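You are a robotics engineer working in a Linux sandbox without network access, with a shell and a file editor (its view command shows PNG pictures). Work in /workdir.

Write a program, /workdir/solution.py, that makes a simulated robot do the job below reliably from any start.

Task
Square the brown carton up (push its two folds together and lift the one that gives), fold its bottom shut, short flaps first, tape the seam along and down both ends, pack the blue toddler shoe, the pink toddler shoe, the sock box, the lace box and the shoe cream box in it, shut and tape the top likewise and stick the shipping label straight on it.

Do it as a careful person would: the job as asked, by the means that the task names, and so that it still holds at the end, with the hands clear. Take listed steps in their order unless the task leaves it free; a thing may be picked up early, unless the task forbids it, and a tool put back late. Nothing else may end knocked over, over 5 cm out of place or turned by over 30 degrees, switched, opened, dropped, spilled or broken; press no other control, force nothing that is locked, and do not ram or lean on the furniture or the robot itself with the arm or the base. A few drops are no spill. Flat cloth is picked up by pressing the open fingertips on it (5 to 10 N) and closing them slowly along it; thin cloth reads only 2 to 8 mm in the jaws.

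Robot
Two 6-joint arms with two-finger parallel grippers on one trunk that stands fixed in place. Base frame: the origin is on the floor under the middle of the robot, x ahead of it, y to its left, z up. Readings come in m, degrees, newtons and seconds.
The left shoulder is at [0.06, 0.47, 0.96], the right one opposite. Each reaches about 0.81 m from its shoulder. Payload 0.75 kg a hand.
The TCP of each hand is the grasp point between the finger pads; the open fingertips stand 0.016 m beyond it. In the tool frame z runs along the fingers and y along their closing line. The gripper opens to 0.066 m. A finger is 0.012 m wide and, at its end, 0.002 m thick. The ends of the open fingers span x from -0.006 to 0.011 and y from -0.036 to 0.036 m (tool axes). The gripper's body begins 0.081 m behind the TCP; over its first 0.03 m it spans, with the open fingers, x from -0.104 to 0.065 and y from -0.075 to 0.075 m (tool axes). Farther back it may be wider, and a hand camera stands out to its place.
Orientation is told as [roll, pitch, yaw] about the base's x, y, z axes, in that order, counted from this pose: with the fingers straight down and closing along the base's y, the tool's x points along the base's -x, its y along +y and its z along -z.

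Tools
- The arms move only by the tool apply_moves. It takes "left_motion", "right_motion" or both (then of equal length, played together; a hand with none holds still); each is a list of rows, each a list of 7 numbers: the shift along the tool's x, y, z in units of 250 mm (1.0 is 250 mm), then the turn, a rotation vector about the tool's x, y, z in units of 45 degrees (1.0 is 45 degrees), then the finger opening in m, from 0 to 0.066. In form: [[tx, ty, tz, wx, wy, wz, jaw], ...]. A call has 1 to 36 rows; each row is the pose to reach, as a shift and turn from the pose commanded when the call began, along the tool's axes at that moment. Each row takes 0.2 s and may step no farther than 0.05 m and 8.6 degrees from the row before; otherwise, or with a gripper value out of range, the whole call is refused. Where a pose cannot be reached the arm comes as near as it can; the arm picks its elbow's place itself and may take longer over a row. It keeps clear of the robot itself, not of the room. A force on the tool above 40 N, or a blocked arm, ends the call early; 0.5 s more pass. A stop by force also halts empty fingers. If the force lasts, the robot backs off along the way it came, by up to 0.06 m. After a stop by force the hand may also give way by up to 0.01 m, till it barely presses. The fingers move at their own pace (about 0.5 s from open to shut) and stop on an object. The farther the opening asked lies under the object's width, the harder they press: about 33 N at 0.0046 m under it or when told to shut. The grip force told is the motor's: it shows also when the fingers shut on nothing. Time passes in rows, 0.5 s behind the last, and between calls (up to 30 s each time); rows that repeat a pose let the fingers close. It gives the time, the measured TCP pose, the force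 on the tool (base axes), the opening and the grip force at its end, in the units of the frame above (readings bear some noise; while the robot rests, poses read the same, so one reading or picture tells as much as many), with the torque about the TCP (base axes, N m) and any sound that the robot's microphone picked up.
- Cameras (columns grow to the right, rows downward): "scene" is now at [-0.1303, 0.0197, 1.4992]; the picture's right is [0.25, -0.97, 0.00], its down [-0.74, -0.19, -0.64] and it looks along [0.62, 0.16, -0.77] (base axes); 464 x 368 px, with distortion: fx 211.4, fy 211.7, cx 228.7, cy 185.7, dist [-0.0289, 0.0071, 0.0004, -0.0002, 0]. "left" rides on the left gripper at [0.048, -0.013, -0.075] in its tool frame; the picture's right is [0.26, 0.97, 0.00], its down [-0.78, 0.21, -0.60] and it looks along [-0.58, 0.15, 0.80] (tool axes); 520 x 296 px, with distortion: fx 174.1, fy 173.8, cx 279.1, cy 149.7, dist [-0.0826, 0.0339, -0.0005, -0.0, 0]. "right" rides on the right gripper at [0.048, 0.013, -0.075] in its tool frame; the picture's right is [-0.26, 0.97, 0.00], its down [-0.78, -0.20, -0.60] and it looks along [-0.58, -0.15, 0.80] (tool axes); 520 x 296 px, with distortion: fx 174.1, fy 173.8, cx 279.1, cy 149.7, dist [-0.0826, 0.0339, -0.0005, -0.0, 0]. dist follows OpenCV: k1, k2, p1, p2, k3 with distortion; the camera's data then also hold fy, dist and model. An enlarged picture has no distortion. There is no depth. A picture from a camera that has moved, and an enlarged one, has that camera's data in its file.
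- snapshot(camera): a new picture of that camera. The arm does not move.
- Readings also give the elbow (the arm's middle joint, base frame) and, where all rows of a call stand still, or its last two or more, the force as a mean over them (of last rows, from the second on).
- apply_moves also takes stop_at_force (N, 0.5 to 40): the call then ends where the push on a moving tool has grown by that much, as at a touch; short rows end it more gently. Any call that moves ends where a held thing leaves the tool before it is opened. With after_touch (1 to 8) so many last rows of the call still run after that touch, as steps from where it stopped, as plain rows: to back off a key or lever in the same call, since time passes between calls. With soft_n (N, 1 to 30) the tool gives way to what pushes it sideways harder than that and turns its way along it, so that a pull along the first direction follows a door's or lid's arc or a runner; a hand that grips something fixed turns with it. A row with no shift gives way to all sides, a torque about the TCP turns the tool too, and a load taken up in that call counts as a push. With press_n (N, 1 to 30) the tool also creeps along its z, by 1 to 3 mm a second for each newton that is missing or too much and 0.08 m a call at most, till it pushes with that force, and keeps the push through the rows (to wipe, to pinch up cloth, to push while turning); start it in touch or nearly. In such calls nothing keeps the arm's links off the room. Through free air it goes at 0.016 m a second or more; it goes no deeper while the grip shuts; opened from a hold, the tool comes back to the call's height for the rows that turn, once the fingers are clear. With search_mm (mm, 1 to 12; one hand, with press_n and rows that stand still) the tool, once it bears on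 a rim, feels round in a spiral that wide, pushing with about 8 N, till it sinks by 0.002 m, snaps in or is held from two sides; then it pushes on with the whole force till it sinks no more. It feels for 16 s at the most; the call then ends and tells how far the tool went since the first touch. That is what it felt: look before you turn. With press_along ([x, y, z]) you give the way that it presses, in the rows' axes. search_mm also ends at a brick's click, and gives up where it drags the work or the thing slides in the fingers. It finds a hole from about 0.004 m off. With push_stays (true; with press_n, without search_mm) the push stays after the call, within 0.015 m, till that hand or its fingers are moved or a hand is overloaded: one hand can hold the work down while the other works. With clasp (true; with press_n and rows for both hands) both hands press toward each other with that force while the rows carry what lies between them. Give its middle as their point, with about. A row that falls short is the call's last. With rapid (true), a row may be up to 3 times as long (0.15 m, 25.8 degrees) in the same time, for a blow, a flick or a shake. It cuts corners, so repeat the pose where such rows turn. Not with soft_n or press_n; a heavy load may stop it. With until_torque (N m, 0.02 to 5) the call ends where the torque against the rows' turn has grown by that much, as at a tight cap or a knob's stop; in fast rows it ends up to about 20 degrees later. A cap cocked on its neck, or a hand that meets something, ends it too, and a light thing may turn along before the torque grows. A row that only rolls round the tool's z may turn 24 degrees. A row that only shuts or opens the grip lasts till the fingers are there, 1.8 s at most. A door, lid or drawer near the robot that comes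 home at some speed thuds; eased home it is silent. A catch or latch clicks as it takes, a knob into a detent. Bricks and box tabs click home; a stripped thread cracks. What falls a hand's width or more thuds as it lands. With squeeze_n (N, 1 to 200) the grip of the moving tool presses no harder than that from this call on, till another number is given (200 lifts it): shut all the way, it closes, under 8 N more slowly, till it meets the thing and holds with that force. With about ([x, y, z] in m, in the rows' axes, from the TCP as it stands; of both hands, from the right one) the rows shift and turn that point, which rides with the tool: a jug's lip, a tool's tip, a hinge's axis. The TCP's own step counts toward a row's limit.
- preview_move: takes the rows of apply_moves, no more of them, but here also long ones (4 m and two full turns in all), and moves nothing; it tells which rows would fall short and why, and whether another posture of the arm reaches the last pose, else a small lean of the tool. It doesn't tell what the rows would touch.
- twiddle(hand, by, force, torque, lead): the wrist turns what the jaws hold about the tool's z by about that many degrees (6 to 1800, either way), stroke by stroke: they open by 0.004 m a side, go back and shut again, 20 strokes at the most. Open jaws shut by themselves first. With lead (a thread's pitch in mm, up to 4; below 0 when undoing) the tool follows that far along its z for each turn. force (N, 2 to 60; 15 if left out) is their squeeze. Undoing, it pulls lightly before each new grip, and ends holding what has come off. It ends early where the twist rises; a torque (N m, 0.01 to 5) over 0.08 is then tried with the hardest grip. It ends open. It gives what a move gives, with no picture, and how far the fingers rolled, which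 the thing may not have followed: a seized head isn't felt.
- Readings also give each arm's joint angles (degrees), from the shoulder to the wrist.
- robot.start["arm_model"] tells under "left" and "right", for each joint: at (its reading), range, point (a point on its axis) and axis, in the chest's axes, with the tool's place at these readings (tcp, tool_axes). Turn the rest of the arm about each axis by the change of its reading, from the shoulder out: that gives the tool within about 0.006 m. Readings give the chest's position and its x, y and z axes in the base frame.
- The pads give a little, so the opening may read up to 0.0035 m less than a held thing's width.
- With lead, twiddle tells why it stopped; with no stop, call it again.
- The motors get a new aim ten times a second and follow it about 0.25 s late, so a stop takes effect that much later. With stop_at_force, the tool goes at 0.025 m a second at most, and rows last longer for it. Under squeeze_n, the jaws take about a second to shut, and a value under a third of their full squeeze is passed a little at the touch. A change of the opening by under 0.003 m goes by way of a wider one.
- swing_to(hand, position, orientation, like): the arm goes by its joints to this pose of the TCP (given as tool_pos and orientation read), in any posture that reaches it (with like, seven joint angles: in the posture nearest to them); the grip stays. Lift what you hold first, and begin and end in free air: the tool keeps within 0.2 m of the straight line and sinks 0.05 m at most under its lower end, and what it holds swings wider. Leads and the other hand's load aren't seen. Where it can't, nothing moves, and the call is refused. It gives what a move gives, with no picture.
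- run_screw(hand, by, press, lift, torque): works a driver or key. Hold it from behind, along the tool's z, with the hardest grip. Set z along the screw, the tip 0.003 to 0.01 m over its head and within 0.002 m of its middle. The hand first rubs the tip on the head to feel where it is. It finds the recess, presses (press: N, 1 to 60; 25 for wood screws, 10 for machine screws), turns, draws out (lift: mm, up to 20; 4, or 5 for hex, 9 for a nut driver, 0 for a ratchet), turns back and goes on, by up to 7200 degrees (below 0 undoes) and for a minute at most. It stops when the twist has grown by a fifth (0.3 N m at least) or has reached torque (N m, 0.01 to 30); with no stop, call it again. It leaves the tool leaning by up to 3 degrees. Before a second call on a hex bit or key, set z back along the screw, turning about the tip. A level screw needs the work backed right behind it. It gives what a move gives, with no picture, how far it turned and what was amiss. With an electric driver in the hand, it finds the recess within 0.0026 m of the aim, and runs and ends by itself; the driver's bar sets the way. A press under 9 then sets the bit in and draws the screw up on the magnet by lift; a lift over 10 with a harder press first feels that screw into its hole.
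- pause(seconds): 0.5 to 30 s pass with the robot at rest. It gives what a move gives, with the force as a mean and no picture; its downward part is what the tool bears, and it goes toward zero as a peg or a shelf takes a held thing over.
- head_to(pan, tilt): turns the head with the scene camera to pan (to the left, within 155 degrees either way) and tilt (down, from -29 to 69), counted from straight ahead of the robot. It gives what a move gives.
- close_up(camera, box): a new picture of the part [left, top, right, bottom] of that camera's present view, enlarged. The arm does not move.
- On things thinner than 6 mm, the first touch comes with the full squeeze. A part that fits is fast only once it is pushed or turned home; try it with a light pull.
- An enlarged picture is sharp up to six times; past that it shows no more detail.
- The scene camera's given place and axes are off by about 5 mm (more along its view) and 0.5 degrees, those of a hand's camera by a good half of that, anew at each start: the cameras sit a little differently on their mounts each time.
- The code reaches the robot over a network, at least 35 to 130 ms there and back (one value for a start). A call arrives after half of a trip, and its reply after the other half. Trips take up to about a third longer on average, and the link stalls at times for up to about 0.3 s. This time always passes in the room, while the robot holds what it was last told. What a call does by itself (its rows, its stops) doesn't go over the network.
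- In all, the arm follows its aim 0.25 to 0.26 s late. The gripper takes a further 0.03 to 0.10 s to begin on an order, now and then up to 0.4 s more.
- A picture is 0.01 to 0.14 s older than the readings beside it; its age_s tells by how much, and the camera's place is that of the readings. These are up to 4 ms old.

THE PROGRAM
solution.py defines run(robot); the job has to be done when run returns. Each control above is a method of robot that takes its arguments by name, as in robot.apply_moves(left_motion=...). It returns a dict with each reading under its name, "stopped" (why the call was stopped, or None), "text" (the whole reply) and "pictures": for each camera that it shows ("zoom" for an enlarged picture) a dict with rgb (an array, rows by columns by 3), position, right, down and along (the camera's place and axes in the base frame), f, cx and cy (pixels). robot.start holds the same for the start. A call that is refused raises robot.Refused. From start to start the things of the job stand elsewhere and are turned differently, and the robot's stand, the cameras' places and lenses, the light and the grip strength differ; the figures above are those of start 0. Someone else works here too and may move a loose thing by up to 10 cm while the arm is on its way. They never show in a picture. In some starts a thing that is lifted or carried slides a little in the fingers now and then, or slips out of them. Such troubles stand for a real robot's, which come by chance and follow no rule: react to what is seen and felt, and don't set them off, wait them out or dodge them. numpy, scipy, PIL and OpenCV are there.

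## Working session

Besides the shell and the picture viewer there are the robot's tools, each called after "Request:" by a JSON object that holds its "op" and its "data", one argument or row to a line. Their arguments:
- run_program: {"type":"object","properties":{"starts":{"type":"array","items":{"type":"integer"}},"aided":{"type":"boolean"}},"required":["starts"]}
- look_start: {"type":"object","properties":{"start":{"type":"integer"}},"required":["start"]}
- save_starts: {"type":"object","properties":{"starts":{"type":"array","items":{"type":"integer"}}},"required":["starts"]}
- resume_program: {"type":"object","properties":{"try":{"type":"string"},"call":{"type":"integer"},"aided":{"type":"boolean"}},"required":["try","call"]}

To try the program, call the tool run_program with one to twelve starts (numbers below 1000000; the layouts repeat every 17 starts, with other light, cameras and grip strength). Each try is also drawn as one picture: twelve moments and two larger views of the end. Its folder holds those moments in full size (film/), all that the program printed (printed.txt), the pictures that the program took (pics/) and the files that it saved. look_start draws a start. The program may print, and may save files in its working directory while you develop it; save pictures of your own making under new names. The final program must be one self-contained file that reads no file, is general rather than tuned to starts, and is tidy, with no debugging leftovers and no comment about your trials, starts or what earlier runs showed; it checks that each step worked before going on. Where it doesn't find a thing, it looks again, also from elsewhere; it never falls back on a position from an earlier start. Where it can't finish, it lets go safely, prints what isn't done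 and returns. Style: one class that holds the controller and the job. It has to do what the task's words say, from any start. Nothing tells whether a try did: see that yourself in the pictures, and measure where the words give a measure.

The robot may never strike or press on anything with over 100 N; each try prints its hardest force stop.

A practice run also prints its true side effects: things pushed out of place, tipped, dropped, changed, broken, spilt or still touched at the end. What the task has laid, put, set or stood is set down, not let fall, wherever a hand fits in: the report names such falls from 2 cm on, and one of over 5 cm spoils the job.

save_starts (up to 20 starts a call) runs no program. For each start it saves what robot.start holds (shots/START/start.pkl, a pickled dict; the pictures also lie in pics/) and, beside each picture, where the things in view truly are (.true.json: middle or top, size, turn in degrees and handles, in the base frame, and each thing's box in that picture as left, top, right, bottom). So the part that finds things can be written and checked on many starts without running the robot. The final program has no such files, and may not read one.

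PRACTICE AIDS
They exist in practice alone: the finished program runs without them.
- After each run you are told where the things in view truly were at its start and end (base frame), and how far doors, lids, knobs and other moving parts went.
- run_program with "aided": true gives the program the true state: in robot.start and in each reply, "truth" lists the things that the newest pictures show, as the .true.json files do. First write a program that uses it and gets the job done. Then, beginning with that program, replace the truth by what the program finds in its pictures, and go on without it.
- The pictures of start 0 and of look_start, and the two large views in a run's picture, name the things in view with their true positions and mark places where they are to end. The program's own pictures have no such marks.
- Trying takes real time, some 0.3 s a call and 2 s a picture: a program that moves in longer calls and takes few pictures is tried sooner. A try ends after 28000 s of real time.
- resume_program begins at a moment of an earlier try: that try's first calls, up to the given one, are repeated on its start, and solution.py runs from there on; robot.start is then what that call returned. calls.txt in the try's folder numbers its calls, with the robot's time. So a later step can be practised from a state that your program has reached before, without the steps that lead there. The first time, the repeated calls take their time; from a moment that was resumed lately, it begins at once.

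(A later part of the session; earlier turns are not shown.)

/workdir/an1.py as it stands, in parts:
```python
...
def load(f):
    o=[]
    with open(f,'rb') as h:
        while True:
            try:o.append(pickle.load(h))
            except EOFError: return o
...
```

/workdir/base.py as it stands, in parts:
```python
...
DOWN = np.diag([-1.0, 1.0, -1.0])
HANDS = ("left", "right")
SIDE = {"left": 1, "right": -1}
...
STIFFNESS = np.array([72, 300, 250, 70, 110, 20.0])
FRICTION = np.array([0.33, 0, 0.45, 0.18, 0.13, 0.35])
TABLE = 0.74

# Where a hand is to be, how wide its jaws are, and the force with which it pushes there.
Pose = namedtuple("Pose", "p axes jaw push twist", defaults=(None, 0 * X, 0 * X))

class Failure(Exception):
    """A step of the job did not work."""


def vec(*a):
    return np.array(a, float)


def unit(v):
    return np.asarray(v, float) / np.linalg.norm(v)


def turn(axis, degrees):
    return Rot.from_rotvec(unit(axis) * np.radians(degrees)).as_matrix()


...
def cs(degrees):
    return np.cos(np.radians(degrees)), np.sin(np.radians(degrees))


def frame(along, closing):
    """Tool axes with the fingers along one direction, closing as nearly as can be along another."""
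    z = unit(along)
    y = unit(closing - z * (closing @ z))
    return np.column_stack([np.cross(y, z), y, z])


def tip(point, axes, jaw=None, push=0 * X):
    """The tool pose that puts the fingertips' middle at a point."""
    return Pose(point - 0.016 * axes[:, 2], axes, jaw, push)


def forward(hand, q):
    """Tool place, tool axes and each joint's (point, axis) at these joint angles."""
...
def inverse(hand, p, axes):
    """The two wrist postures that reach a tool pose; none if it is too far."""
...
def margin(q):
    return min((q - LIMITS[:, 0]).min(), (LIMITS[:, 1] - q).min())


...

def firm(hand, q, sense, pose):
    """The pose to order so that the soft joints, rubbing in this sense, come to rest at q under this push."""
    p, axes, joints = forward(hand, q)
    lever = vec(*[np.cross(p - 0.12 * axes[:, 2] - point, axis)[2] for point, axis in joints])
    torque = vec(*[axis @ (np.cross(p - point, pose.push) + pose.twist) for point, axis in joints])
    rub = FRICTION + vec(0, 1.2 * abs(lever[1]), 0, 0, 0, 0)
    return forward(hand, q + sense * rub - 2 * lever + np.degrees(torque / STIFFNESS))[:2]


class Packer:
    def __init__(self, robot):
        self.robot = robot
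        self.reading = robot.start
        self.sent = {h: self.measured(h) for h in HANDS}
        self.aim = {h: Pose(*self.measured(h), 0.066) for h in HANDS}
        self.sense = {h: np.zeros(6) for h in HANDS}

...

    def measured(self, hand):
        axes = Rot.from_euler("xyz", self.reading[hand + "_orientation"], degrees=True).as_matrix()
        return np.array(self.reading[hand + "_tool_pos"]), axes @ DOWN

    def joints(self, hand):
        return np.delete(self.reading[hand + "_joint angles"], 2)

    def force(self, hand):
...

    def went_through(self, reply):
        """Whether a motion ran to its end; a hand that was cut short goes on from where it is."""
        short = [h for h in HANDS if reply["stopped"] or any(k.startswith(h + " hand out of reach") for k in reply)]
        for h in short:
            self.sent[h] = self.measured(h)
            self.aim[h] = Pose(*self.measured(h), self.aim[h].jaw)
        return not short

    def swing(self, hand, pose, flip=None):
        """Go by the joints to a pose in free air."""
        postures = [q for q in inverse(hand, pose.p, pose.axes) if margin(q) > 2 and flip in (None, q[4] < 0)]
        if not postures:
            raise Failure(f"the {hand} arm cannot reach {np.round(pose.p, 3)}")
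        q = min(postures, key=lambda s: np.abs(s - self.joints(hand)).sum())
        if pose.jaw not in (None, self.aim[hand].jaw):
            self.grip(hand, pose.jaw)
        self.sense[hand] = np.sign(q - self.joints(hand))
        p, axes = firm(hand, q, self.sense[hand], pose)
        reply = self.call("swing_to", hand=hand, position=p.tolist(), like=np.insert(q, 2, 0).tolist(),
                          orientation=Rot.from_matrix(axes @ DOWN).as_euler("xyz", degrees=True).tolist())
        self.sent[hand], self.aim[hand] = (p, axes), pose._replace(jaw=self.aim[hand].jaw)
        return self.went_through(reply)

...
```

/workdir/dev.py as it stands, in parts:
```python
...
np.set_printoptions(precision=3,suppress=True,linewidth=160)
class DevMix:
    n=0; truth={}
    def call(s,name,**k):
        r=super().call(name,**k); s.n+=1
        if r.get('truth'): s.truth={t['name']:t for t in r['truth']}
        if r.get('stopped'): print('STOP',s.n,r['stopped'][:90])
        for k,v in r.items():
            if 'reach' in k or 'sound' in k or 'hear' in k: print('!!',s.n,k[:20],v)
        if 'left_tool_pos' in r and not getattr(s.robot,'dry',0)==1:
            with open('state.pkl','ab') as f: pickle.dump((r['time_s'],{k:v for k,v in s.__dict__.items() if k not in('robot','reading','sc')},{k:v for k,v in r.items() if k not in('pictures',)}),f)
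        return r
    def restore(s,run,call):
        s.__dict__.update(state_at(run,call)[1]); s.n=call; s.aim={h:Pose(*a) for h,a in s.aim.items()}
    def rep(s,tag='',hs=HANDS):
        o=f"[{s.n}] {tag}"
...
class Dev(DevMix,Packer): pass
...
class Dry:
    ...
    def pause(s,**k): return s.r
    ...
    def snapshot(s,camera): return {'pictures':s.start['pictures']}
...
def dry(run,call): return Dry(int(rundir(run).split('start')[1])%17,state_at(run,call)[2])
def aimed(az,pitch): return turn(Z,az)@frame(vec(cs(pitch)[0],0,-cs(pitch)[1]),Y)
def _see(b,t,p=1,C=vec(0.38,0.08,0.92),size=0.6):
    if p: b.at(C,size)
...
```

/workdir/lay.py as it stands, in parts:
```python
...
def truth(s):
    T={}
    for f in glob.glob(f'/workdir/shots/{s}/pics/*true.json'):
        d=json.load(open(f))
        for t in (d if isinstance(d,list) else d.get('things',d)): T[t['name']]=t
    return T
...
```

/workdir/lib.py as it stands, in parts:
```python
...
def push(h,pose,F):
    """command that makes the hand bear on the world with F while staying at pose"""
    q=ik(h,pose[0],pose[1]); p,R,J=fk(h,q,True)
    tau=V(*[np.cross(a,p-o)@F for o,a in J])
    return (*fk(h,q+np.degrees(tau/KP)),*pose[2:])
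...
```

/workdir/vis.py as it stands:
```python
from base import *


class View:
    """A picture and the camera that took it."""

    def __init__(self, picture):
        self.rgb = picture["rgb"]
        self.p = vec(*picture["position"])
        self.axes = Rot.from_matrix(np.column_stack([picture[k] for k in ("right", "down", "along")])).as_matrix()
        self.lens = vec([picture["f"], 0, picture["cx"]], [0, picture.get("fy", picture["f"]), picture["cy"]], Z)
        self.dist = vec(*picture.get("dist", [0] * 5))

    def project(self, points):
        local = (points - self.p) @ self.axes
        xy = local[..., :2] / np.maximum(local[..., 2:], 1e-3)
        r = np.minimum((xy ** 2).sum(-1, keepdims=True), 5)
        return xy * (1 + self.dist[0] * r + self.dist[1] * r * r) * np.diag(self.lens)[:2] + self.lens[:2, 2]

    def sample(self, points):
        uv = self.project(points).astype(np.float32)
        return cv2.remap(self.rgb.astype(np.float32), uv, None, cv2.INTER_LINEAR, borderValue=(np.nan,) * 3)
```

```bash
cd /workdir
cp base.py base_old.py; rm vis.py; python3 - <<'E'
s=open('base.py').read()
s=s.replace('''

class Failure(Exception):
    """A step of the job did not work."""
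''','''# A picture with its camera's place, axes, focal length and centre.
View = namedtuple("View", "rgb p axes f centre")
''').replace("Failure","RuntimeError")
s=s.replace('''def firm(hand, q, sense, pose):
    """The pose to order so that the soft joints, rubbing in this sense, come to rest at q under this push."""''','''def lag(hand, q, sense, pose):
    """How far the soft joints, rubbing in this sense, stay behind their orders under this pose's push."""''')
s=s.replace("    return forward(hand, q + sense * rub - 2 * lever + np.degrees(torque / STIFFNESS))[:2]\n",'''    return sense * rub - 2 * lever + np.degrees(torque / STIFFNESS)


def project(view, points):
    local = (points - view.p) @ view.axes
    return view.centre + view.f * local[..., :2] / local[..., 2:]


def at_height(view, pixels, z):
    """Where the rays through these pixels reach a height."""
    rays = np.insert((pixels - view.centre) / view.f, 2, 1, axis=-1) @ view.axes.T
    return view.p + rays * (z - view.p[2]) / rays[..., 2:]


def remounted(view, error):
    """The view of a camera that sits off by this shift (mm) and turn (degrees)."""
    return view._replace(p=view.p + view.axes @ error[:3] / 1000,
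                         axes=view.axes @ Rot.from_rotvec(error[3:], degrees=True).as_matrix())


def dark(view):
    grey = view.rgb.max(axis=2)
    return (grey < 0.55 * np.percentile(grey, 80)).astype(np.uint8)


def blobs(mask):
    """The pixels of each connected part of a mask, the largest first."""
    count, labels = cv2.connectedComponents(mask.astype(np.uint8))
    order = 1 + np.argsort(-np.bincount(labels.ravel(), minlength=count)[1:])
    return [np.argwhere(labels == i)[:, ::-1] for i in order[:12]]
''')
s=s.replace('''        self.sent = {h: self.measured(h) for h in HANDS}
        self.aim = {h: Pose(*self.measured(h), 0.066) for h in HANDS}
''','''        self.offset = {h: np.zeros(6) for h in HANDS}
        self.mount = np.zeros(6)
        self.scene = self.view(robot.start["pictures"]["scene"])
        self.sent = {h: self.as_read(h) for h in HANDS}
        self.aim = {h: Pose(*self.measured(h), 0.066) for h in HANDS}
''')
s=s.replace("    def measured(self, hand):\n","    def as_read(self, hand):\n")
s=s.replace('''        return np.delete(self.reading[hand + "_joint angles"], 2)
''','''        return np.delete(self.reading[hand + "_joint angles"], 2) + self.offset[hand]

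    def measured(self, hand):
        return forward(hand, self.joints(hand))[:2]
''')
s=s.replace("self.sent[h] = self.measured(h)","self.sent[h] = self.as_read(h)")
s=s.replace("firm(hand, q, self.sense[hand], pose)","self.order(hand, q, self.sense[hand], pose)").replace("firm(hand, q, sense, pose)","self.order(hand, q, sense, pose)")
s=s.replace('''    def went_through(''','''    def order(self, hand, q, sense, pose):
        """The tool pose to ask for so that the joints truly come to rest at q."""
        return forward(hand, q - self.offset[hand] + lag(hand, q, sense, pose))[:2]

    def went_through(''')
s=s.replace('''def tip(point''','''def aimed(heading, pitch):
    """Tool axes with the fingers pointing to a heading and down by a pitch, closing level."""
    return turn(Z, heading) @ turn(Y, pitch - 90) @ DOWN


def tip(point''')
s=s.replace("TABLE = 0.74\n","FINGERTIP = np.array([0.0025, 0, 0.016])\nTABLE = 0.74\n")
s+='''
    def park(self, *hands):
        for hand in hands:
            self.swing(hand, Pose(vec(0.22, 0.4 * SIDE[hand], 1.1), aimed(-20 * SIDE[hand], 85)), flip=False)

    # ---- camera ----

    def view(self, picture):
        axes = Rot.from_matrix(np.column_stack([picture[k] for k in ("right", "down", "along")])).as_matrix()
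        view = View(picture["rgb"], vec(*picture["position"]), axes, picture["f"], vec(picture["cx"], picture["cy"]))
        return remounted(view, self.mount)

    def look(self, point, width):
        """A close-up by the scene camera of a field that wide around a point."""
        size = vec(*self.scene.rgb.shape[1::-1])
        half = size / 2 * min(1, width * self.scene.f / ((point - self.scene.p) @ self.scene.axes[:, 2]) / size[0])
        middle = np.clip(project(self.scene, point), half, size - half)
        box = np.r_[middle - half, middle + half].round().astype(int).tolist()
        return self.view(self.call("close_up", camera="scene", box=box)["pictures"]["zoom"])

    def show_fingertips(self, hand, room):
        """Show the shut fingers to the camera, before a light ground; gives (hand, joints, view, pixel) each time."""
        clearance = cv2.distanceTransform(1 - dark(room), cv2.DIST_L2, 3)
        chance, g, sightings = np.random.default_rng(0), SIDE[hand], []
        for _ in range(20000):
            p = chance.uniform((0.28, -0.15, 0.93), (0.56, 0.42, 1.2)) * (1, g, 1)
            axes = aimed(-g * chance.uniform(-15, 130), chance.uniform(10, 100)) @ turn(Z, chance.uniform(-60, 60))
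            u, v = np.clip(project(room, p + axes @ FINGERTIP), 0, vec(*clearance.shape[::-1]) - 1).astype(int)
            postures = [q for q in inverse(hand, p, axes) if margin(q) > 12 and abs(q[3]) < 95]
            if not postures or clearance[v, u] < 13 or abs(unit(p - room.p) @ axes[:, 2]) > 0.65:
                continue
            try:
                self.swing(hand, Pose(p, axes, 0), flip=postures[0][4] < 0)
            except self.robot.Refused:
                continue
            p, axes = self.measured(hand)
            view = self.look(p, 0.2)
            root, end = project(view, p + vec(-FINGERTIP, FINGERTIP) @ axes.T)
            pixels = blobs(cv2.morphologyEx(dark(view), cv2.MORPH_OPEN, np.ones((3, 3))))[:1]
            for finger in pixels:
                finger = finger[np.linalg.norm(finger - end, axis=1) < 90]
                reach = finger @ unit(end - root)
                if len(finger):
                    sightings.append((hand, self.joints(hand), view, finger[reach > reach.max() - 3].mean(axis=0)))
            if len(sightings) == 16:
                break
        self.park(hand)
        return sightings
'''
open('base.py','w').write(s)
s=open('dev.py').read()
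s=s.replace("def aimed(az,pitch): return turn(Z,az)@frame(vec(cs(pitch)[0],0,-cs(pitch)[1]),Y)\n","").replace("('robot','reading','sc')","('robot','reading','sc','scene')")
s=s.replace("class DevMix:\n    n=0; truth={}\n","""class DevMix:
    n=0; truth={}
    def __init__(s,robot):
        if 'scene' not in robot.start.get('pictures',{}): robot.start.setdefault('pictures',{}).update(robot.snapshot(camera='scene')['pictures'])
        if 'left_tool_pos' not in robot.start: robot.start.update({k:v for k,v in robot.pause(seconds=0.5).items() if k!='pictures'})
        super().__init__(robot)
""")
open('dev.py','w').write(s)
E
cat > solution.py <<'E'
import sys
sys.path.insert(0,'/workdir')
from dev import *
def run(robot):
    b=Dev(robot); b.park(*HANDS); room=b.look(vec(0.4,0,0.74),9)
    S=[b.look(vec(0.48,y,0.74),0.7) for y in (0.5,0.1,-0.3)]
    D=b.show_fingertips('left',room)+b.show_fingertips('right',room)
    pickle.dump((room,S,D),open('cal.pkl','wb')); print(len(D))
if __name__=='__main__': run(Dry())
E
python3 solution.py 2>&1| tail -3; rm cal.pkl
```

```text
  swing r [  20   31   76   44   75 -112]
  swing r [ 24 -37 115   0  97   3]
32
```

Request:
{"op": "run_program", "data": {
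  "starts": [14,31,0,5],
  "aided": true
}}

```text
start 14: the program ran to its end; ended at 85 s after 74 calls; force stops 0; side effects: none; picture: runs/044_start14/film.png
truly, at the start (base frame, m): blue toddler shoe middle [0.444, -0.457, 0.781], turned 1.0 degrees; brown carton inside top [0.405, 0.13, 0.828], turned -90.0 degrees; pink toddler shoe middle [0.594, -0.331, 0.781], turned -108.0 degrees; sock box middle [0.459, -0.301, 0.756], turned 68.0 degrees; lace box middle [0.327, -0.352, 0.752], turned -81.0 degrees; shoe cream box middle [0.485, -0.392, 0.757], turned -89.0 degrees; shipping label middle [0.685, 0.235, 0.815], turned -90.0 degrees; brown carton back bottom flap middle [0.356, -0.04, 0.752], turned to 0.0 degrees (shut 90.0, open 0.0); brown carton front bottom flap middle [0.356, 0.13, 0.742], turned to 0.0 degrees (shut 90.0, open 0.0); brown carton right wall middle [0.455, -0.08, 0.745], turned to 2.0 degrees (shut 90.0, open 0.0); brown carton right bottom flap middle [0.36, -0.08, 0.745], turned to -0.0 degrees (shut 90.0, open 0.0); brown carton left bottom flap middle [0.36, 0.17, 0.749], turned to 0.0 degrees (shut 90.0, open 0.0); brown carton back wall middle [0.455, -0.04, 0.752], turned to 178.0 degrees (shut 90.0, open 0.0); brown carton left wall middle [0.455, 0.17, 0.749], turned to 2.0 degrees (shut 90.0, open 0.0); brown carton back top flap middle [0.554, -0.04, 0.752], turned to 0.0 degrees (shut 90.0, open 0.0); brown carton front top flap middle [0.554, 0.13, 0.742], turned to 0.0 degrees (shut 90.0, open 0.0)
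truly, at the end (base frame, m): blue toddler shoe middle [0.444, -0.457, 0.781], turned 1.0 degrees; brown carton inside top [0.405, 0.13, 0.828], turned -90.0 degrees; pink toddler shoe middle [0.594, -0.331, 0.781], turned -108.0 degrees; sock box middle [0.459, -0.301, 0.756], turned 68.0 degrees; lace box middle [0.327, -0.352, 0.752], turned -81.0 degrees; shoe cream box middle [0.485, -0.392, 0.757], turned -89.0 degrees; shipping label middle [0.685, 0.235, 0.815], turned -90.0 degrees; red tape gun middle [0.474, 0.409, 0.769], turned 10.0 degrees; brown carton left bottom flap middle [0.36, 0.17, 0.749], turned to 0.0 degrees (shut 90.0, open 0.0)
truly, parts that move: brown carton back bottom flap turns from 90 (shut) to 0 (open) degrees: 0 at the start, 0 to 0 on the way, 0 at the end; brown carton front bottom flap turns from 90 (shut) to 0 (open) degrees: 0 at the start, 0 to 0 on the way, 0 at the end; brown carton right wall turns from 90 (shut) to 0 (open) degrees: 2 at the start, 2 to 2 on the way, 2 at the end; brown carton right bottom flap turns from 90 (shut) to 0 (open) degrees: -0 at the start, -0 to -0 on the way, -0 at the end; brown carton left bottom flap turns from 90 (shut) to 0 (open) degrees: 0 at the start, 0 to 0 on the way, 0 at the end; brown carton back wall turns from 90 (shut) to 0 (open) degrees: 178 at the start, 178 to 178 on the way, 178 at the end; brown carton left wall turns from 90 (shut) to 0 (open) degrees: 2 at the start, 2 to 2 on the way, 2 at the end; brown carton back top flap turns from 90 (shut) to 0 (open) degrees: 0 at the start, 0 to 0 on the way, 0 at the end
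32

start 31: the program ran to its end; ended at 89 s after 78 calls; force stops 0; side effects: none; picture: runs/044_start31/film.png
truly, at the start (base frame, m): blue toddler shoe middle [0.444, -0.457, 0.781], turned 1.0 degrees; brown carton inside top [0.405, 0.13, 0.828], turned -90.0 degrees; pink toddler shoe middle [0.594, -0.331, 0.781], turned -108.0 degrees; sock box middle [0.459, -0.301, 0.756], turned 68.0 degrees; lace box middle [0.327, -0.352, 0.752], turned -81.0 degrees; shoe cream box middle [0.485, -0.392, 0.757], turned -89.0 degrees; shipping label middle [0.685, 0.235, 0.815], turned -90.0 degrees; brown carton left bottom flap middle [0.36, 0.17, 0.749], turned to 0.0 degrees (shut 90.0, open 0.0); brown carton front bottom flap middle [0.356, 0.13, 0.742], turned to 0.0 degrees (shut 90.0, open 0.0); brown carton left wall middle [0.455, 0.17, 0.749], turned to 2.0 degrees (shut 90.0, open 0.0); brown carton back bottom flap middle [0.356, -0.04, 0.752], turned to 0.0 degrees (shut 90.0, open 0.0); brown carton back wall middle [0.455, -0.04, 0.752], turned to 178.0 degrees (shut 90.0, open 0.0); brown carton left top flap middle [0.55, 0.17, 0.749], turned to 0.0 degrees (shut 90.0, open 0.0); brown carton front top flap middle [0.554, 0.13, 0.742], turned to 0.0 degrees (shut 90.0, open 0.0); brown carton back top flap middle [0.554, -0.04, 0.752], turned to 0.0 degrees (shut 90.0, open 0.0); red tape gun middle [0.474, 0.409, 0.769], turned 10.0 degrees
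truly, at the end (base frame, m): blue toddler shoe middle [0.444, -0.457, 0.781], turned 1.0 degrees; brown carton inside top [0.405, 0.13, 0.828], turned -90.0 degrees; pink toddler shoe middle [0.594, -0.331, 0.781], turned -108.0 degrees; sock box middle [0.459, -0.301, 0.756], turned 68.0 degrees; lace box middle [0.327, -0.352, 0.752], turned -81.0 degrees; shoe cream box middle [0.485, -0.392, 0.757], turned -89.0 degrees; shipping label middle [0.685, 0.235, 0.815], turned -90.0 degrees; red tape gun middle [0.474, 0.409, 0.769], turned 10.0 degrees; brown carton left bottom flap middle [0.36, 0.17, 0.749], turned to 0.0 degrees (shut 90.0, open 0.0)
truly, parts that move: brown carton left bottom flap turns from 90 (shut) to 0 (open) degrees: 0 at the start, 0 to 0 on the way, 0 at the end; brown carton front bottom flap turns from 90 (shut) to 0 (open) degrees: 0 at the start, 0 to 0 on the way, 0 at the end; brown carton left wall turns from 90 (shut) to 0 (open) degrees: 2 at the start, 2 to 2 on the way, 2 at the end; brown carton back bottom flap turns from 90 (shut) to 0 (open) degrees: 0 at the start, 0 to 0 on the way, 0 at the end; brown carton back wall turns from 90 (shut) to 0 (open) degrees: 178 at the start, 178 to 178 on the way, 178 at the end; brown carton left top flap turns from 90 (shut) to 0 (open) degrees: 0 at the start, 0 to 0 on the way, 0 at the end; brown carton front top flap turns from 90 (shut) to 0 (open) degrees: 0 at the start, 0 to 0 on the way, 0 at the end; brown carton back top flap turns from 90 (shut) to 0 (open) degrees: 0 at the start, 0 to 0 on the way, 0 at the end
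32

start 0: the program ran to its end; ended at 74 s after 74 calls; force stops 0; side effects: none; picture: runs/044_start0/film.png
truly, at the start (base frame, m): blue toddler shoe middle [0.463, 0.081, 0.781], turned 6.0 degrees; brown carton inside top [0.348, 0.396, 0.828], turned -81.0 degrees; pink toddler shoe middle [0.462, -0.056, 0.781], turned 153.0 degrees; sock box middle [0.281, -0.082, 0.756], turned -96.0 degrees; lace box middle [0.292, 0.024, 0.752], turned -105.0 degrees; shoe cream box middle [0.337, -0.174, 0.757], turned -76.0 degrees; shipping label middle [0.694, 0.45, 0.815], turned -61.0 degrees; brown carton left bottom flap middle [0.298, 0.429, 0.749], turned to 0.0 degrees (shut 90.0, open 0.0); brown carton front bottom flap middle [0.3, 0.389, 0.742], turned to 0.0 degrees (shut 90.0, open 0.0); brown carton left wall middle [0.391, 0.443, 0.749], turned to 2.0 degrees (shut 90.0, open 0.0); brown carton left top flap middle [0.485, 0.458, 0.749], turned to 0.0 degrees (shut 90.0, open 0.0); brown carton back bottom flap middle [0.325, 0.221, 0.752], turned to 0.0 degrees (shut 90.0, open 0.0); brown carton front top flap middle [0.495, 0.419, 0.742], turned to 0.0 degrees (shut 90.0, open 0.0); brown carton back wall middle [0.423, 0.236, 0.752], turned to 178.0 degrees (shut 90.0, open 0.0); brown carton back top flap middle [0.521, 0.251, 0.752], turned to 0.0 degrees (shut 90.0, open 0.0)
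truly, at the end (base frame, m): blue toddler shoe middle [0.463, 0.081, 0.781], turned 6.0 degrees; brown carton inside top [0.348, 0.396, 0.828], turned -81.0 degrees; pink toddler shoe middle [0.462, -0.056, 0.781], turned 153.0 degrees; sock box middle [0.281, -0.082, 0.756], turned -96.0 degrees; lace box middle [0.292, 0.024, 0.752], turned -105.0 degrees; shoe cream box middle [0.337, -0.174, 0.757], turned -76.0 degrees; shipping label middle [0.694, 0.45, 0.815], turned -61.0 degrees; brown carton left bottom flap middle [0.298, 0.429, 0.749], turned to 0.0 degrees (shut 90.0, open 0.0); brown carton front bottom flap middle [0.3, 0.389, 0.742], turned to 0.0 degrees (shut 90.0, open 0.0); brown carton left wall middle [0.391, 0.443, 0.749], turned to 2.0 degrees (shut 90.0, open 0.0); brown carton back bottom flap middle [0.325, 0.221, 0.752], turned to 0.0 degrees (shut 90.0, open 0.0); brown carton right bottom flap middle [0.335, 0.182, 0.745], turned to -0.0 degrees (shut 90.0, open 0.0); brown carton back wall middle [0.423, 0.236, 0.752], turned to 178.0 degrees (shut 90.0, open 0.0); brown carton left top flap middle [0.485, 0.458, 0.749], turned to 0.0 degrees (shut 90.0, open 0.0)
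truly, parts that move: brown carton left bottom flap turns from 90 (shut) to 0 (open) degrees: 0 at the start, 0 to 0 on the way, 0 at the end; brown carton front bottom flap turns from 90 (shut) to 0 (open) degrees: 0 at the start, 0 to 0 on the way, 0 at the end; brown carton left wall turns from 90 (shut) to 0 (open) degrees: 2 at the start, 2 to 2 on the way, 2 at the end; brown carton left top flap turns from 90 (shut) to 0 (open) degrees: 0 at the start, 0 to 0 on the way, 0 at the end; brown carton back bottom flap turns from 90 (shut) to 0 (open) degrees: 0 at the start, 0 to 0 on the way, 0 at the end; brown carton front top flap turns from 90 (shut) to 0 (open) degrees: 0 at the start, 0 to 0 on the way, 0 at the end; brown carton back wall turns from 90 (shut) to 0 (open) degrees: 178 at the start, 178 to 178 on the way, 178 at the end; brown carton back top flap turns from 90 (shut) to 0 (open) degrees: 0 at the start, 0 to 0 on the way, 0 at the end
32

start 5: the program ran to its end; ended at 87 s after 76 calls; force stops 0; side effects: none; picture: runs/044_start5/film.png
truly, at the start (base frame, m): blue toddler shoe middle [0.448, -0.239, 0.781], turned -15.0 degrees; brown carton inside top [0.302, 0.15, 0.828], turned -100.0 degrees; pink toddler shoe middle [0.497, -0.408, 0.781], turned -12.0 degrees; sock box middle [0.275, -0.193, 0.756], turned -127.0 degrees; lace box middle [0.562, -0.118, 0.752], turned 93.0 degrees; shoe cream box middle [0.253, -0.393, 0.757], turned -78.0 degrees; shipping label middle [0.608, 0.234, 0.815], turned -89.0 degrees; brown carton front bottom flap middle [0.253, 0.158, 0.742], turned to 0.0 degrees (shut 90.0, open 0.0); brown carton left bottom flap middle [0.264, 0.197, 0.749], turned to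 0.0 degrees (shut 90.0, open 0.0); brown carton left wall middle [0.357, 0.181, 0.749], turned to 2.0 degrees (shut 90.0, open 0.0); brown carton back bottom flap middle [0.224, -0.009, 0.752], turned to 0.0 degrees (shut 90.0, open 0.0); brown carton back wall middle [0.322, -0.026, 0.752], turned to 178.0 degrees (shut 90.0, open 0.0); brown carton left top flap middle [0.451, 0.165, 0.749], turned to 0.0 degrees (shut 90.0, open 0.0); brown carton back top flap middle [0.419, -0.043, 0.752], turned to 0.0 degrees (shut 90.0, open 0.0); brown carton front top flap middle [0.448, 0.125, 0.742], turned to 0.0 degrees (shut 90.0, open 0.0)
truly, at the end (base frame, m): blue toddler shoe middle [0.448, -0.239, 0.781], turned -15.0 degrees; brown carton inside top [0.302, 0.15, 0.828], turned -100.0 degrees; pink toddler shoe middle [0.497, -0.408, 0.781], turned -12.0 degrees; sock box middle [0.275, -0.193, 0.756], turned -127.0 degrees; lace box middle [0.562, -0.118, 0.752], turned 93.0 degrees; shoe cream box middle [0.253, -0.393, 0.757], turned -78.0 degrees; shipping label middle [0.608, 0.234, 0.815], turned -89.0 degrees; brown carton left bottom flap middle [0.264, 0.197, 0.749], turned to 0.0 degrees (shut 90.0, open 0.0); red tape gun middle [0.461, 0.42, 0.769], turned 2.0 degrees; brown carton front bottom flap middle [0.253, 0.158, 0.742], turned to 0.0 degrees (shut 90.0, open 0.0); brown carton left wall middle [0.357, 0.181, 0.749], turned to 2.0 degrees (shut 90.0, open 0.0)
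truly, parts that move: brown carton front bottom flap turns from 90 (shut) to 0 (open) degrees: 0 at the start, 0 to 0 on the way, 0 at the end; brown carton left bottom flap turns from 90 (shut) to 0 (open) degrees: 0 at the start, 0 to 0 on the way, 0 at the end; brown carton left wall turns from 90 (shut) to 0 (open) degrees: 2 at the start, 2 to 2 on the way, 2 at the end; brown carton back bottom flap turns from 90 (shut) to 0 (open) degrees: 0 at the start, 0 to 0 on the way, 0 at the end; brown carton back wall turns from 90 (shut) to 0 (open) degrees: 178 at the start, 178 to 178 on the way, 178 at the end; brown carton left top flap turns from 90 (shut) to 0 (open) degrees: 0 at the start, 0 to 0 on the way, 0 at the end; brown carton back top flap turns from 90 (shut) to 0 (open) degrees: 0 at the start, 0 to 0 on the way, 0 at the end; brown carton front top flap turns from 90 (shut) to 0 (open) degrees: 0 at the start, 0 to 0 on the way, 0 at the end
32
```

```bash
cd /workdir && cat > t1.py <<'E'
from dev import *
rows=[]
for s in (14,31,0,5):
    room,S,D=pickle.load(open(f'runs/044_start{s}/cal.pkl','rb'))
    def res(x,t=0*X):
        o=[]
        for h,q,v,px in D:
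            p,R,_=forward(h,q+np.r_[x[6:11] if h=='left' else x[11:16],0]); P=p+R@(FINGERTIP+t)
            o.append((project(remounted(v,x[:6]),P)-px)/v.f*np.linalg.norm(P-v.p)*1000)
        return np.r_[np.ravel(o)/0.7,x[:16]/np.r_[5,5,8,.5,.5,.5,[3]*10]]
    r=least_squares(lambda x:res(x,x[16:]/1000),np.zeros(19),loss='soft_l1'); e=r.fun[:2*len(D)]*0.7
    print(s,len(D),r.x.round(1),'res',np.median(abs(e)).round(2),np.sort(abs(e))[-4:].round(1))
    if s==14: print(np.sqrt(np.diag(np.linalg.inv(r.jac.T@r.jac))).round(1))
    rows.append(np.hstack([cv2.resize(cv2.circle(v.rgb.copy(),tuple(px.astype(int)),8,(255,0,0),3),(116,92),interpolation=3) for h,q,v,px in D[::3]]))
cv2.imwrite('pics/a.png',np.vstack(rows)[...,::-1])
E
python3 t1.py
```

```text
14 32 [ 6.4  4.9 -3.4 -0.6 -0.7 -0.7 -1.9 -0.4  0.6  2.7  3.2  0.3  0.1  0.3  0.1  0.1  0.7 -0.   2.2] res 1.06 [27.2 27.3 30.7 37.9]
[2.  2.1 1.4 0.2 0.1 0.1 0.2 0.2 0.2 0.2 0.2 0.2 0.2 0.2 0.2 0.2 0.6 0.4 0.8]
31 32 [ 9.  11.5 -7.3  0.2 -0.9 -0.5 -2.1  0.2  0.2  3.5  3.5  0.7 -1.5  1.3  0.8  0.1  0.1  0.6  1. ] res 0.91 [19.2 31.1 36.4 36.8]
0 32 [  3.6  -3.8 -10.7   0.1  -0.2   0.2  -1.1  -0.5  -0.1   2.3   1.    0.7   0.6  -1.   -1.8   0.5   2.2   0.8   0.5] res 0.63 [3.  3.2 3.3 3.4]
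5 32 [ 16.5  13.  -12.    0.4  -0.4   0.1  -0.4   0.2  -0.4   1.4   2.3   0.8  -0.2   0.8  -2.   -0.3   1.9   0.9   0.8] res 1.11 [25.4 32.1 39.2 58.2]
```

View /workdir/pics/a.png

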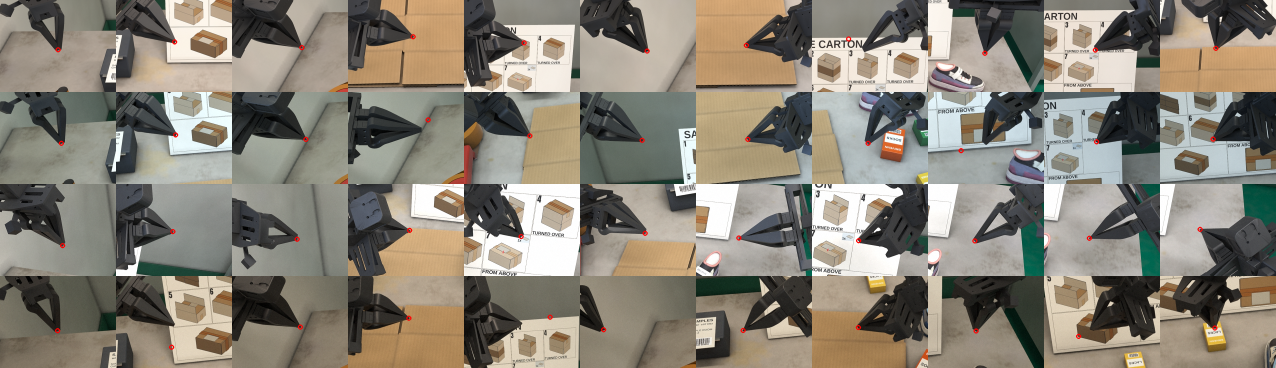

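```bash
cd /workdir && cat > t2.py <<'E'
from dev import *
ims=[]
xx,yy=np.mgrid[0.95:0.12:-0.0045,0.95:-0.7:-0.0045]; G=np.dstack([xx,yy,0*xx+0.74])
for s in range(17):
    d=pickle.load(open(f'shots/{s}/start.pkl','rb')); b=Packer(Dry(s)); v=b.scene
    im=cv2.remap(v.rgb,project(v,G).astype('f'),None,1); cv2.putText(im,f"{s} {d['head pan, tilt']}",(2,12),0,0.4,(255,255,0)); ims.append(im)
for s in (31,0,5):
    room,S,D=pickle.load(open(f'runs/044_start{s}/cal.pkl','rb')); ims.append(cv2.remap(room.rgb,project(room,G).astype('f'),None,1))
cv2.imwrite('pics/a.png',np.vstack([np.hstack(ims[i:i+4]) for i in range(0,20,4)])[...,::-1])
E
python3 t2.py
```

```text
(no output)
```

View /workdir/pics/a.png

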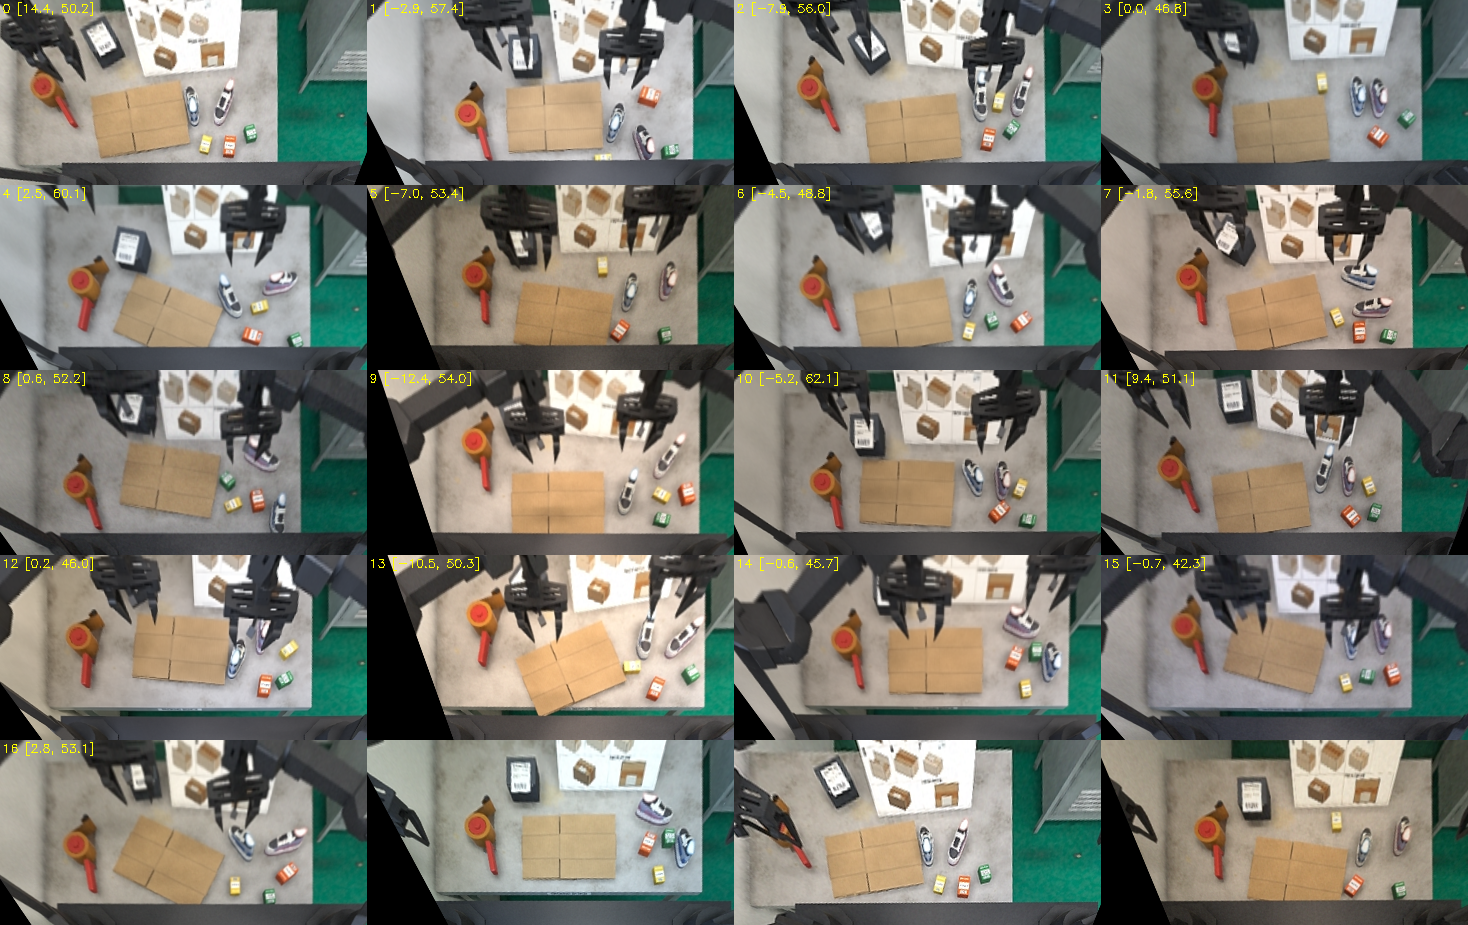

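```bash
cd /workdir
cat > t1.py <<'E'
from dev import *; from lay import truth
def tipof(h,q,view):
    p,axes,_=forward(h,q); root,end=project(view,p+vec(-FINGERTIP,FINGERTIP)@axes.T)
    grey=cv2.GaussianBlur(view.rgb.max(axis=2),(3,3),0); near=cv2.circle(np.zeros_like(grey),end.astype(int),90,1,-1)>0
    f=blobs(near&(grey<np.percentile(grey[near],[2,75]).mean()))[0]; r=f@unit(end-root)
    return f[r>r.max()-3].mean(0)
for s in (14,31,0,5):
    room,S,D=pickle.load(open(f'runs/044_start{s}/cal.pkl','rb'))
    D=[(h,q,v,tipof(h,q,v)) for h,q,v,_ in D]
    T=truth(s%17); t=T['brown carton inside']; A=turn(Z,t['yaw']+90); c=vec(*T['brown carton back wall']['centre'])
    def res(x,m):
        o=[]
        for h,q,v,px in D:
            p,R,js=forward(h,q); L=vec(*[-np.cross(a,p-0.12*R[:,2]-o)[2] for o,a in js]); k=h=='left'
            p,R,_=forward(h,q+np.r_[x[6:11] if k else x[11:16],0]+(m==1)*L*np.r_[0,x[19:23],0]*3+(m==2)*np.tanh(L/.005)*np.r_[0,0,0,x[19:21] if k else x[21:23],0]); P=p+R@(FINGERTIP+x[16:19]/1000)+(m==3)*(x[19:22] if k else x[22:25])/1000
            o.append((project(remounted(v,x[:6]),P)-px)/v.f*np.linalg.norm(P-v.p)*1000)
        return np.r_[np.ravel(o),x/np.r_[5,5,8,.5,.5,.5,[1.5,1,1,3,3]*2,[3]*9]]
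    for m in range(4):
        r=least_squares(res,np.zeros(25),loss='soft_l1',args=(m,)); r=least_squares(res,r.x,loss='cauchy',f_scale=2,args=(m,)); e=r.fun[:2*len(D)]
        # carton check
        v=remounted(S[1 if s else 0],r.x[:6]); err=[]
        for P,n in ((vec(0.1405,0.06,0.002),X),(vec(0.137,0.2,-0.001),X),(vec(0,0.295,-0.004),Y),(vec(0,-0.125,-0.002),-Y)):
            tt=np.arange(-0.02,0.02,0.00025); G=c+(P+tt[:,None,None]*n+np.linspace(-.03,.03,20)[None,:,None]*np.cross(Z,n))@A.T
            im=cv2.remap(v.rgb,project(v,G).astype('f'),None,1).mean(1); y=im[:,0]-im[:,2]; err.append(tt[np.argmin(np.convolve(np.gradient(y),np.ones(9),'same'))]*1000)
        print(s,m,' '.join(f'{v:.1f}' for v in r.x[:25 if m else 19]),'| res',np.median(abs(e)).round(2),(abs(e)>4).sum(),'edges',np.round(err,1))
E
python3 t1.py
```

```text
14 0 5.8 4.4 -4.0 -0.5 -0.8 -0.6 -1.9 -0.4 0.4 2.7 2.8 0.4 0.3 -0.0 -0.1 0.2 0.5 -1.2 0.9 | res 1.16 13 edges [-5.5 -6.7  5.  -4. ]
14 1 5.4 4.1 -4.4 -0.6 -0.7 -0.6 -1.9 -0.4 0.7 2.9 2.9 0.5 0.3 0.3 0.1 0.4 0.7 -1.3 0.9 0.1 -0.3 1.3 -0.6 0.0 0.0 | res 1.06 14 edges [-7.5 -8.7  4.8 -4.2]
14 2 5.9 4.5 -4.1 -0.5 -0.7 -0.6 -1.8 -0.4 0.4 -4.8 2.8 0.4 0.4 0.0 -0.1 0.3 0.6 -1.1 0.8 -7.5 -0.0 -0.0 -0.1 0.0 0.0 | res 0.93 13 edges [-5.2 -6.5  4.8 -4. ]
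14 3 4.5 3.9 -4.5 -0.5 -0.6 -0.5 -1.6 -0.4 0.4 2.7 2.8 0.2 0.3 -0.0 -0.1 0.2 0.5 -1.2 1.1 2.4 1.0 0.4 -1.8 0.2 0.8 | res 1.13 13 edges [-4.5 -5.5  4.  -2.7]
31 0 2.7 4.1 -10.2 -0.4 -0.4 -0.5 -1.6 -0.0 -0.2 3.1 3.8 0.3 -0.2 0.3 -0.1 0.4 2.1 -0.9 0.4 | res 1.38 16 edges [-8.  -9.2  2.5 -0.7]
31 1 2.4 5.0 -10.4 -0.2 -0.3 -0.3 -1.3 0.7 -0.3 3.3 4.3 0.2 0.5 0.7 0.2 0.7 2.0 -1.1 -0.3 -0.5 -0.6 1.9 -1.5 0.0 0.0 | res 1.1 17 edges [-4.7 -6.   2.5  0. ]
31 2 2.7 5.7 -10.1 -0.3 -0.3 -0.4 -1.4 -0.1 -0.2 3.8 3.6 0.1 -0.1 0.5 0.8 0.6 1.9 -0.7 0.4 0.6 0.4 1.1 -0.3 0.0 0.0 | res 1.0 16 edges [-8.5 -9.7  0.8  0.3]
31 3 2.1 3.2 -10.7 -0.4 -0.3 -0.4 -1.4 -0.2 -0.2 3.0 3.7 0.2 -0.2 0.5 -0.1 0.4 1.9 -0.8 0.3 1.9 0.0 -1.6 -1.1 0.4 2.8 | res 1.17 17 edges [-6.7 -8.5  1.3  0.8]
0 0 3.7 -3.4 -10.8 0.1 -0.2 0.2 -1.1 -0.4 -0.1 2.3 1.0 0.7 0.5 -0.8 -1.9 0.4 2.2 0.8 0.7 | res 0.78 2 edges [  3.8   4.3   1.3 -19. ]
0 1 3.1 -3.2 -11.1 0.2 -0.2 0.2 -1.0 -0.1 -0.5 2.4 1.3 0.7 1.0 -1.3 -1.5 0.5 2.3 1.0 -0.2 -0.2 0.3 2.7 -2.8 0.0 0.0 | res 0.64 2 edges [  4.8   4.8   1.5 -19. ]
0 2 3.5 -3.2 -11.8 0.1 -0.2 0.2 -1.1 -0.4 -0.3 2.8 1.3 0.7 0.6 -0.9 -1.7 0.6 2.0 1.0 0.4 0.7 -0.2 0.1 -0.2 0.0 0.0 | res 0.67 3 edges [  4.3   4.3   2.3 -19. ]
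0 3 3.1 -3.0 -11.1 0.1 -0.2 0.3 -1.0 -0.4 -0.1 2.3 0.9 0.6 0.5 -0.8 -1.9 0.3 2.2 0.8 0.8 -0.0 1.0 0.2 -0.8 0.0 -1.3 | res 0.75 2 edges [  3.5   4.3   2.  -19. ]
5 0 12.8 5.9 -13.6 -0.3 -0.2 -0.2 -0.9 0.1 0.2 0.8 2.1 0.7 0.5 0.4 -2.2 -0.6 1.1 0.9 1.7 | res 1.1 15 edges [ -9.2 -11.   -0.2   1. ]
5 1 13.4 3.3 -15.7 -0.4 -0.2 -0.3 -1.0 -0.2 0.9 0.7 2.4 0.8 0.0 1.2 -2.3 -0.5 1.0 0.5 1.3 0.3 -0.9 -1.5 -0.2 0.0 0.0 | res 0.99 15 edges [ -9.  -11.2   1.    0.8]
5 2 13.2 7.8 -13.0 -0.1 -0.2 -0.2 -0.8 0.1 0.2 1.5 2.4 0.7 0.5 0.4 -2.6 -0.6 0.8 1.3 1.2 0.8 -0.0 -0.5 0.1 0.0 0.0 | res 1.24 15 edges [-8.  -9.7  0.   0.8]
5 3 11.0 5.4 -16.1 -0.2 -0.1 -0.2 -0.6 -0.1 -0.2 0.7 2.1 0.9 0.6 0.3 -2.2 -0.6 0.8 0.4 2.3 1.9 4.0 -2.3 -0.4 -1.4 3.6 | res 1.02 15 edges [-7.  -8.5  1.5  1. ]
```

```bash
cd /workdir && sed -e 's/for m in range(4):/for m in range(1):/' -e 's/for s in (14,31,0,5):/rows=[]\nfor s in (14,31,5):/' t1.py | grep -v "print(s,m" > t2.py && cat >> t2.py <<'E'
    e=e.reshape(-1,2); n=np.linalg.norm(e,axis=1); I=np.argsort(-n)[:12]
    rows.append(np.hstack([cv2.putText(cv2.resize(cv2.circle(D[i][2].rgb.copy(),tuple(D[i][3].astype(int)),6,(255,0,0),2)[60:310,100:360],(110,106),interpolation=3),f'{i}:{n[i]:.0f}',(2,12),0,0.45,(0,255,0)) for i in I]))
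    if s==14:
        for d,k in zip(D,e):
            if 1.5<np.linalg.norm(k)<15: print(d[0][0],d[1].astype(int),k.round(1))
cv2.imwrite('pics/a.png',np.vstack(rows)[...,::-1])
E
python3 t2.py
```

```text
l [ 24  16  64   6  99 -35] [ 1.9 -0.3]
l [ 35  31  67  29  63 -41] [ 3.  -1.2]
l [ 11 -11  83  11  82  -3] [ 4.  -5.6]
l [   3  -13  107   17   69 -106] [-2.4 -0.5]
l [  52    4  124   92   22 -134] [0.4 1.6]
l [ -5 -27 117  40  47 -94] [-0.1  1.5]
l [ 37  15 122 -72 -51  54] [-1.8 -2.4]
l [ 11 -16  91   4 100 -54] [-1.5  1.1]
r [ 41  -4  87  28  47 -66] [1.7 1.3]
r [ 52  26  57  42  22 -10] [ 0.7 -2.1]
r [ 37  16 121 -73 -52  29] [-1.2  0.9]
r [ 38  10  82  33  48 -70] [2.5 2.1]
r [ 24   6  81  51  62 -16] [-1.4 -1.4]
```

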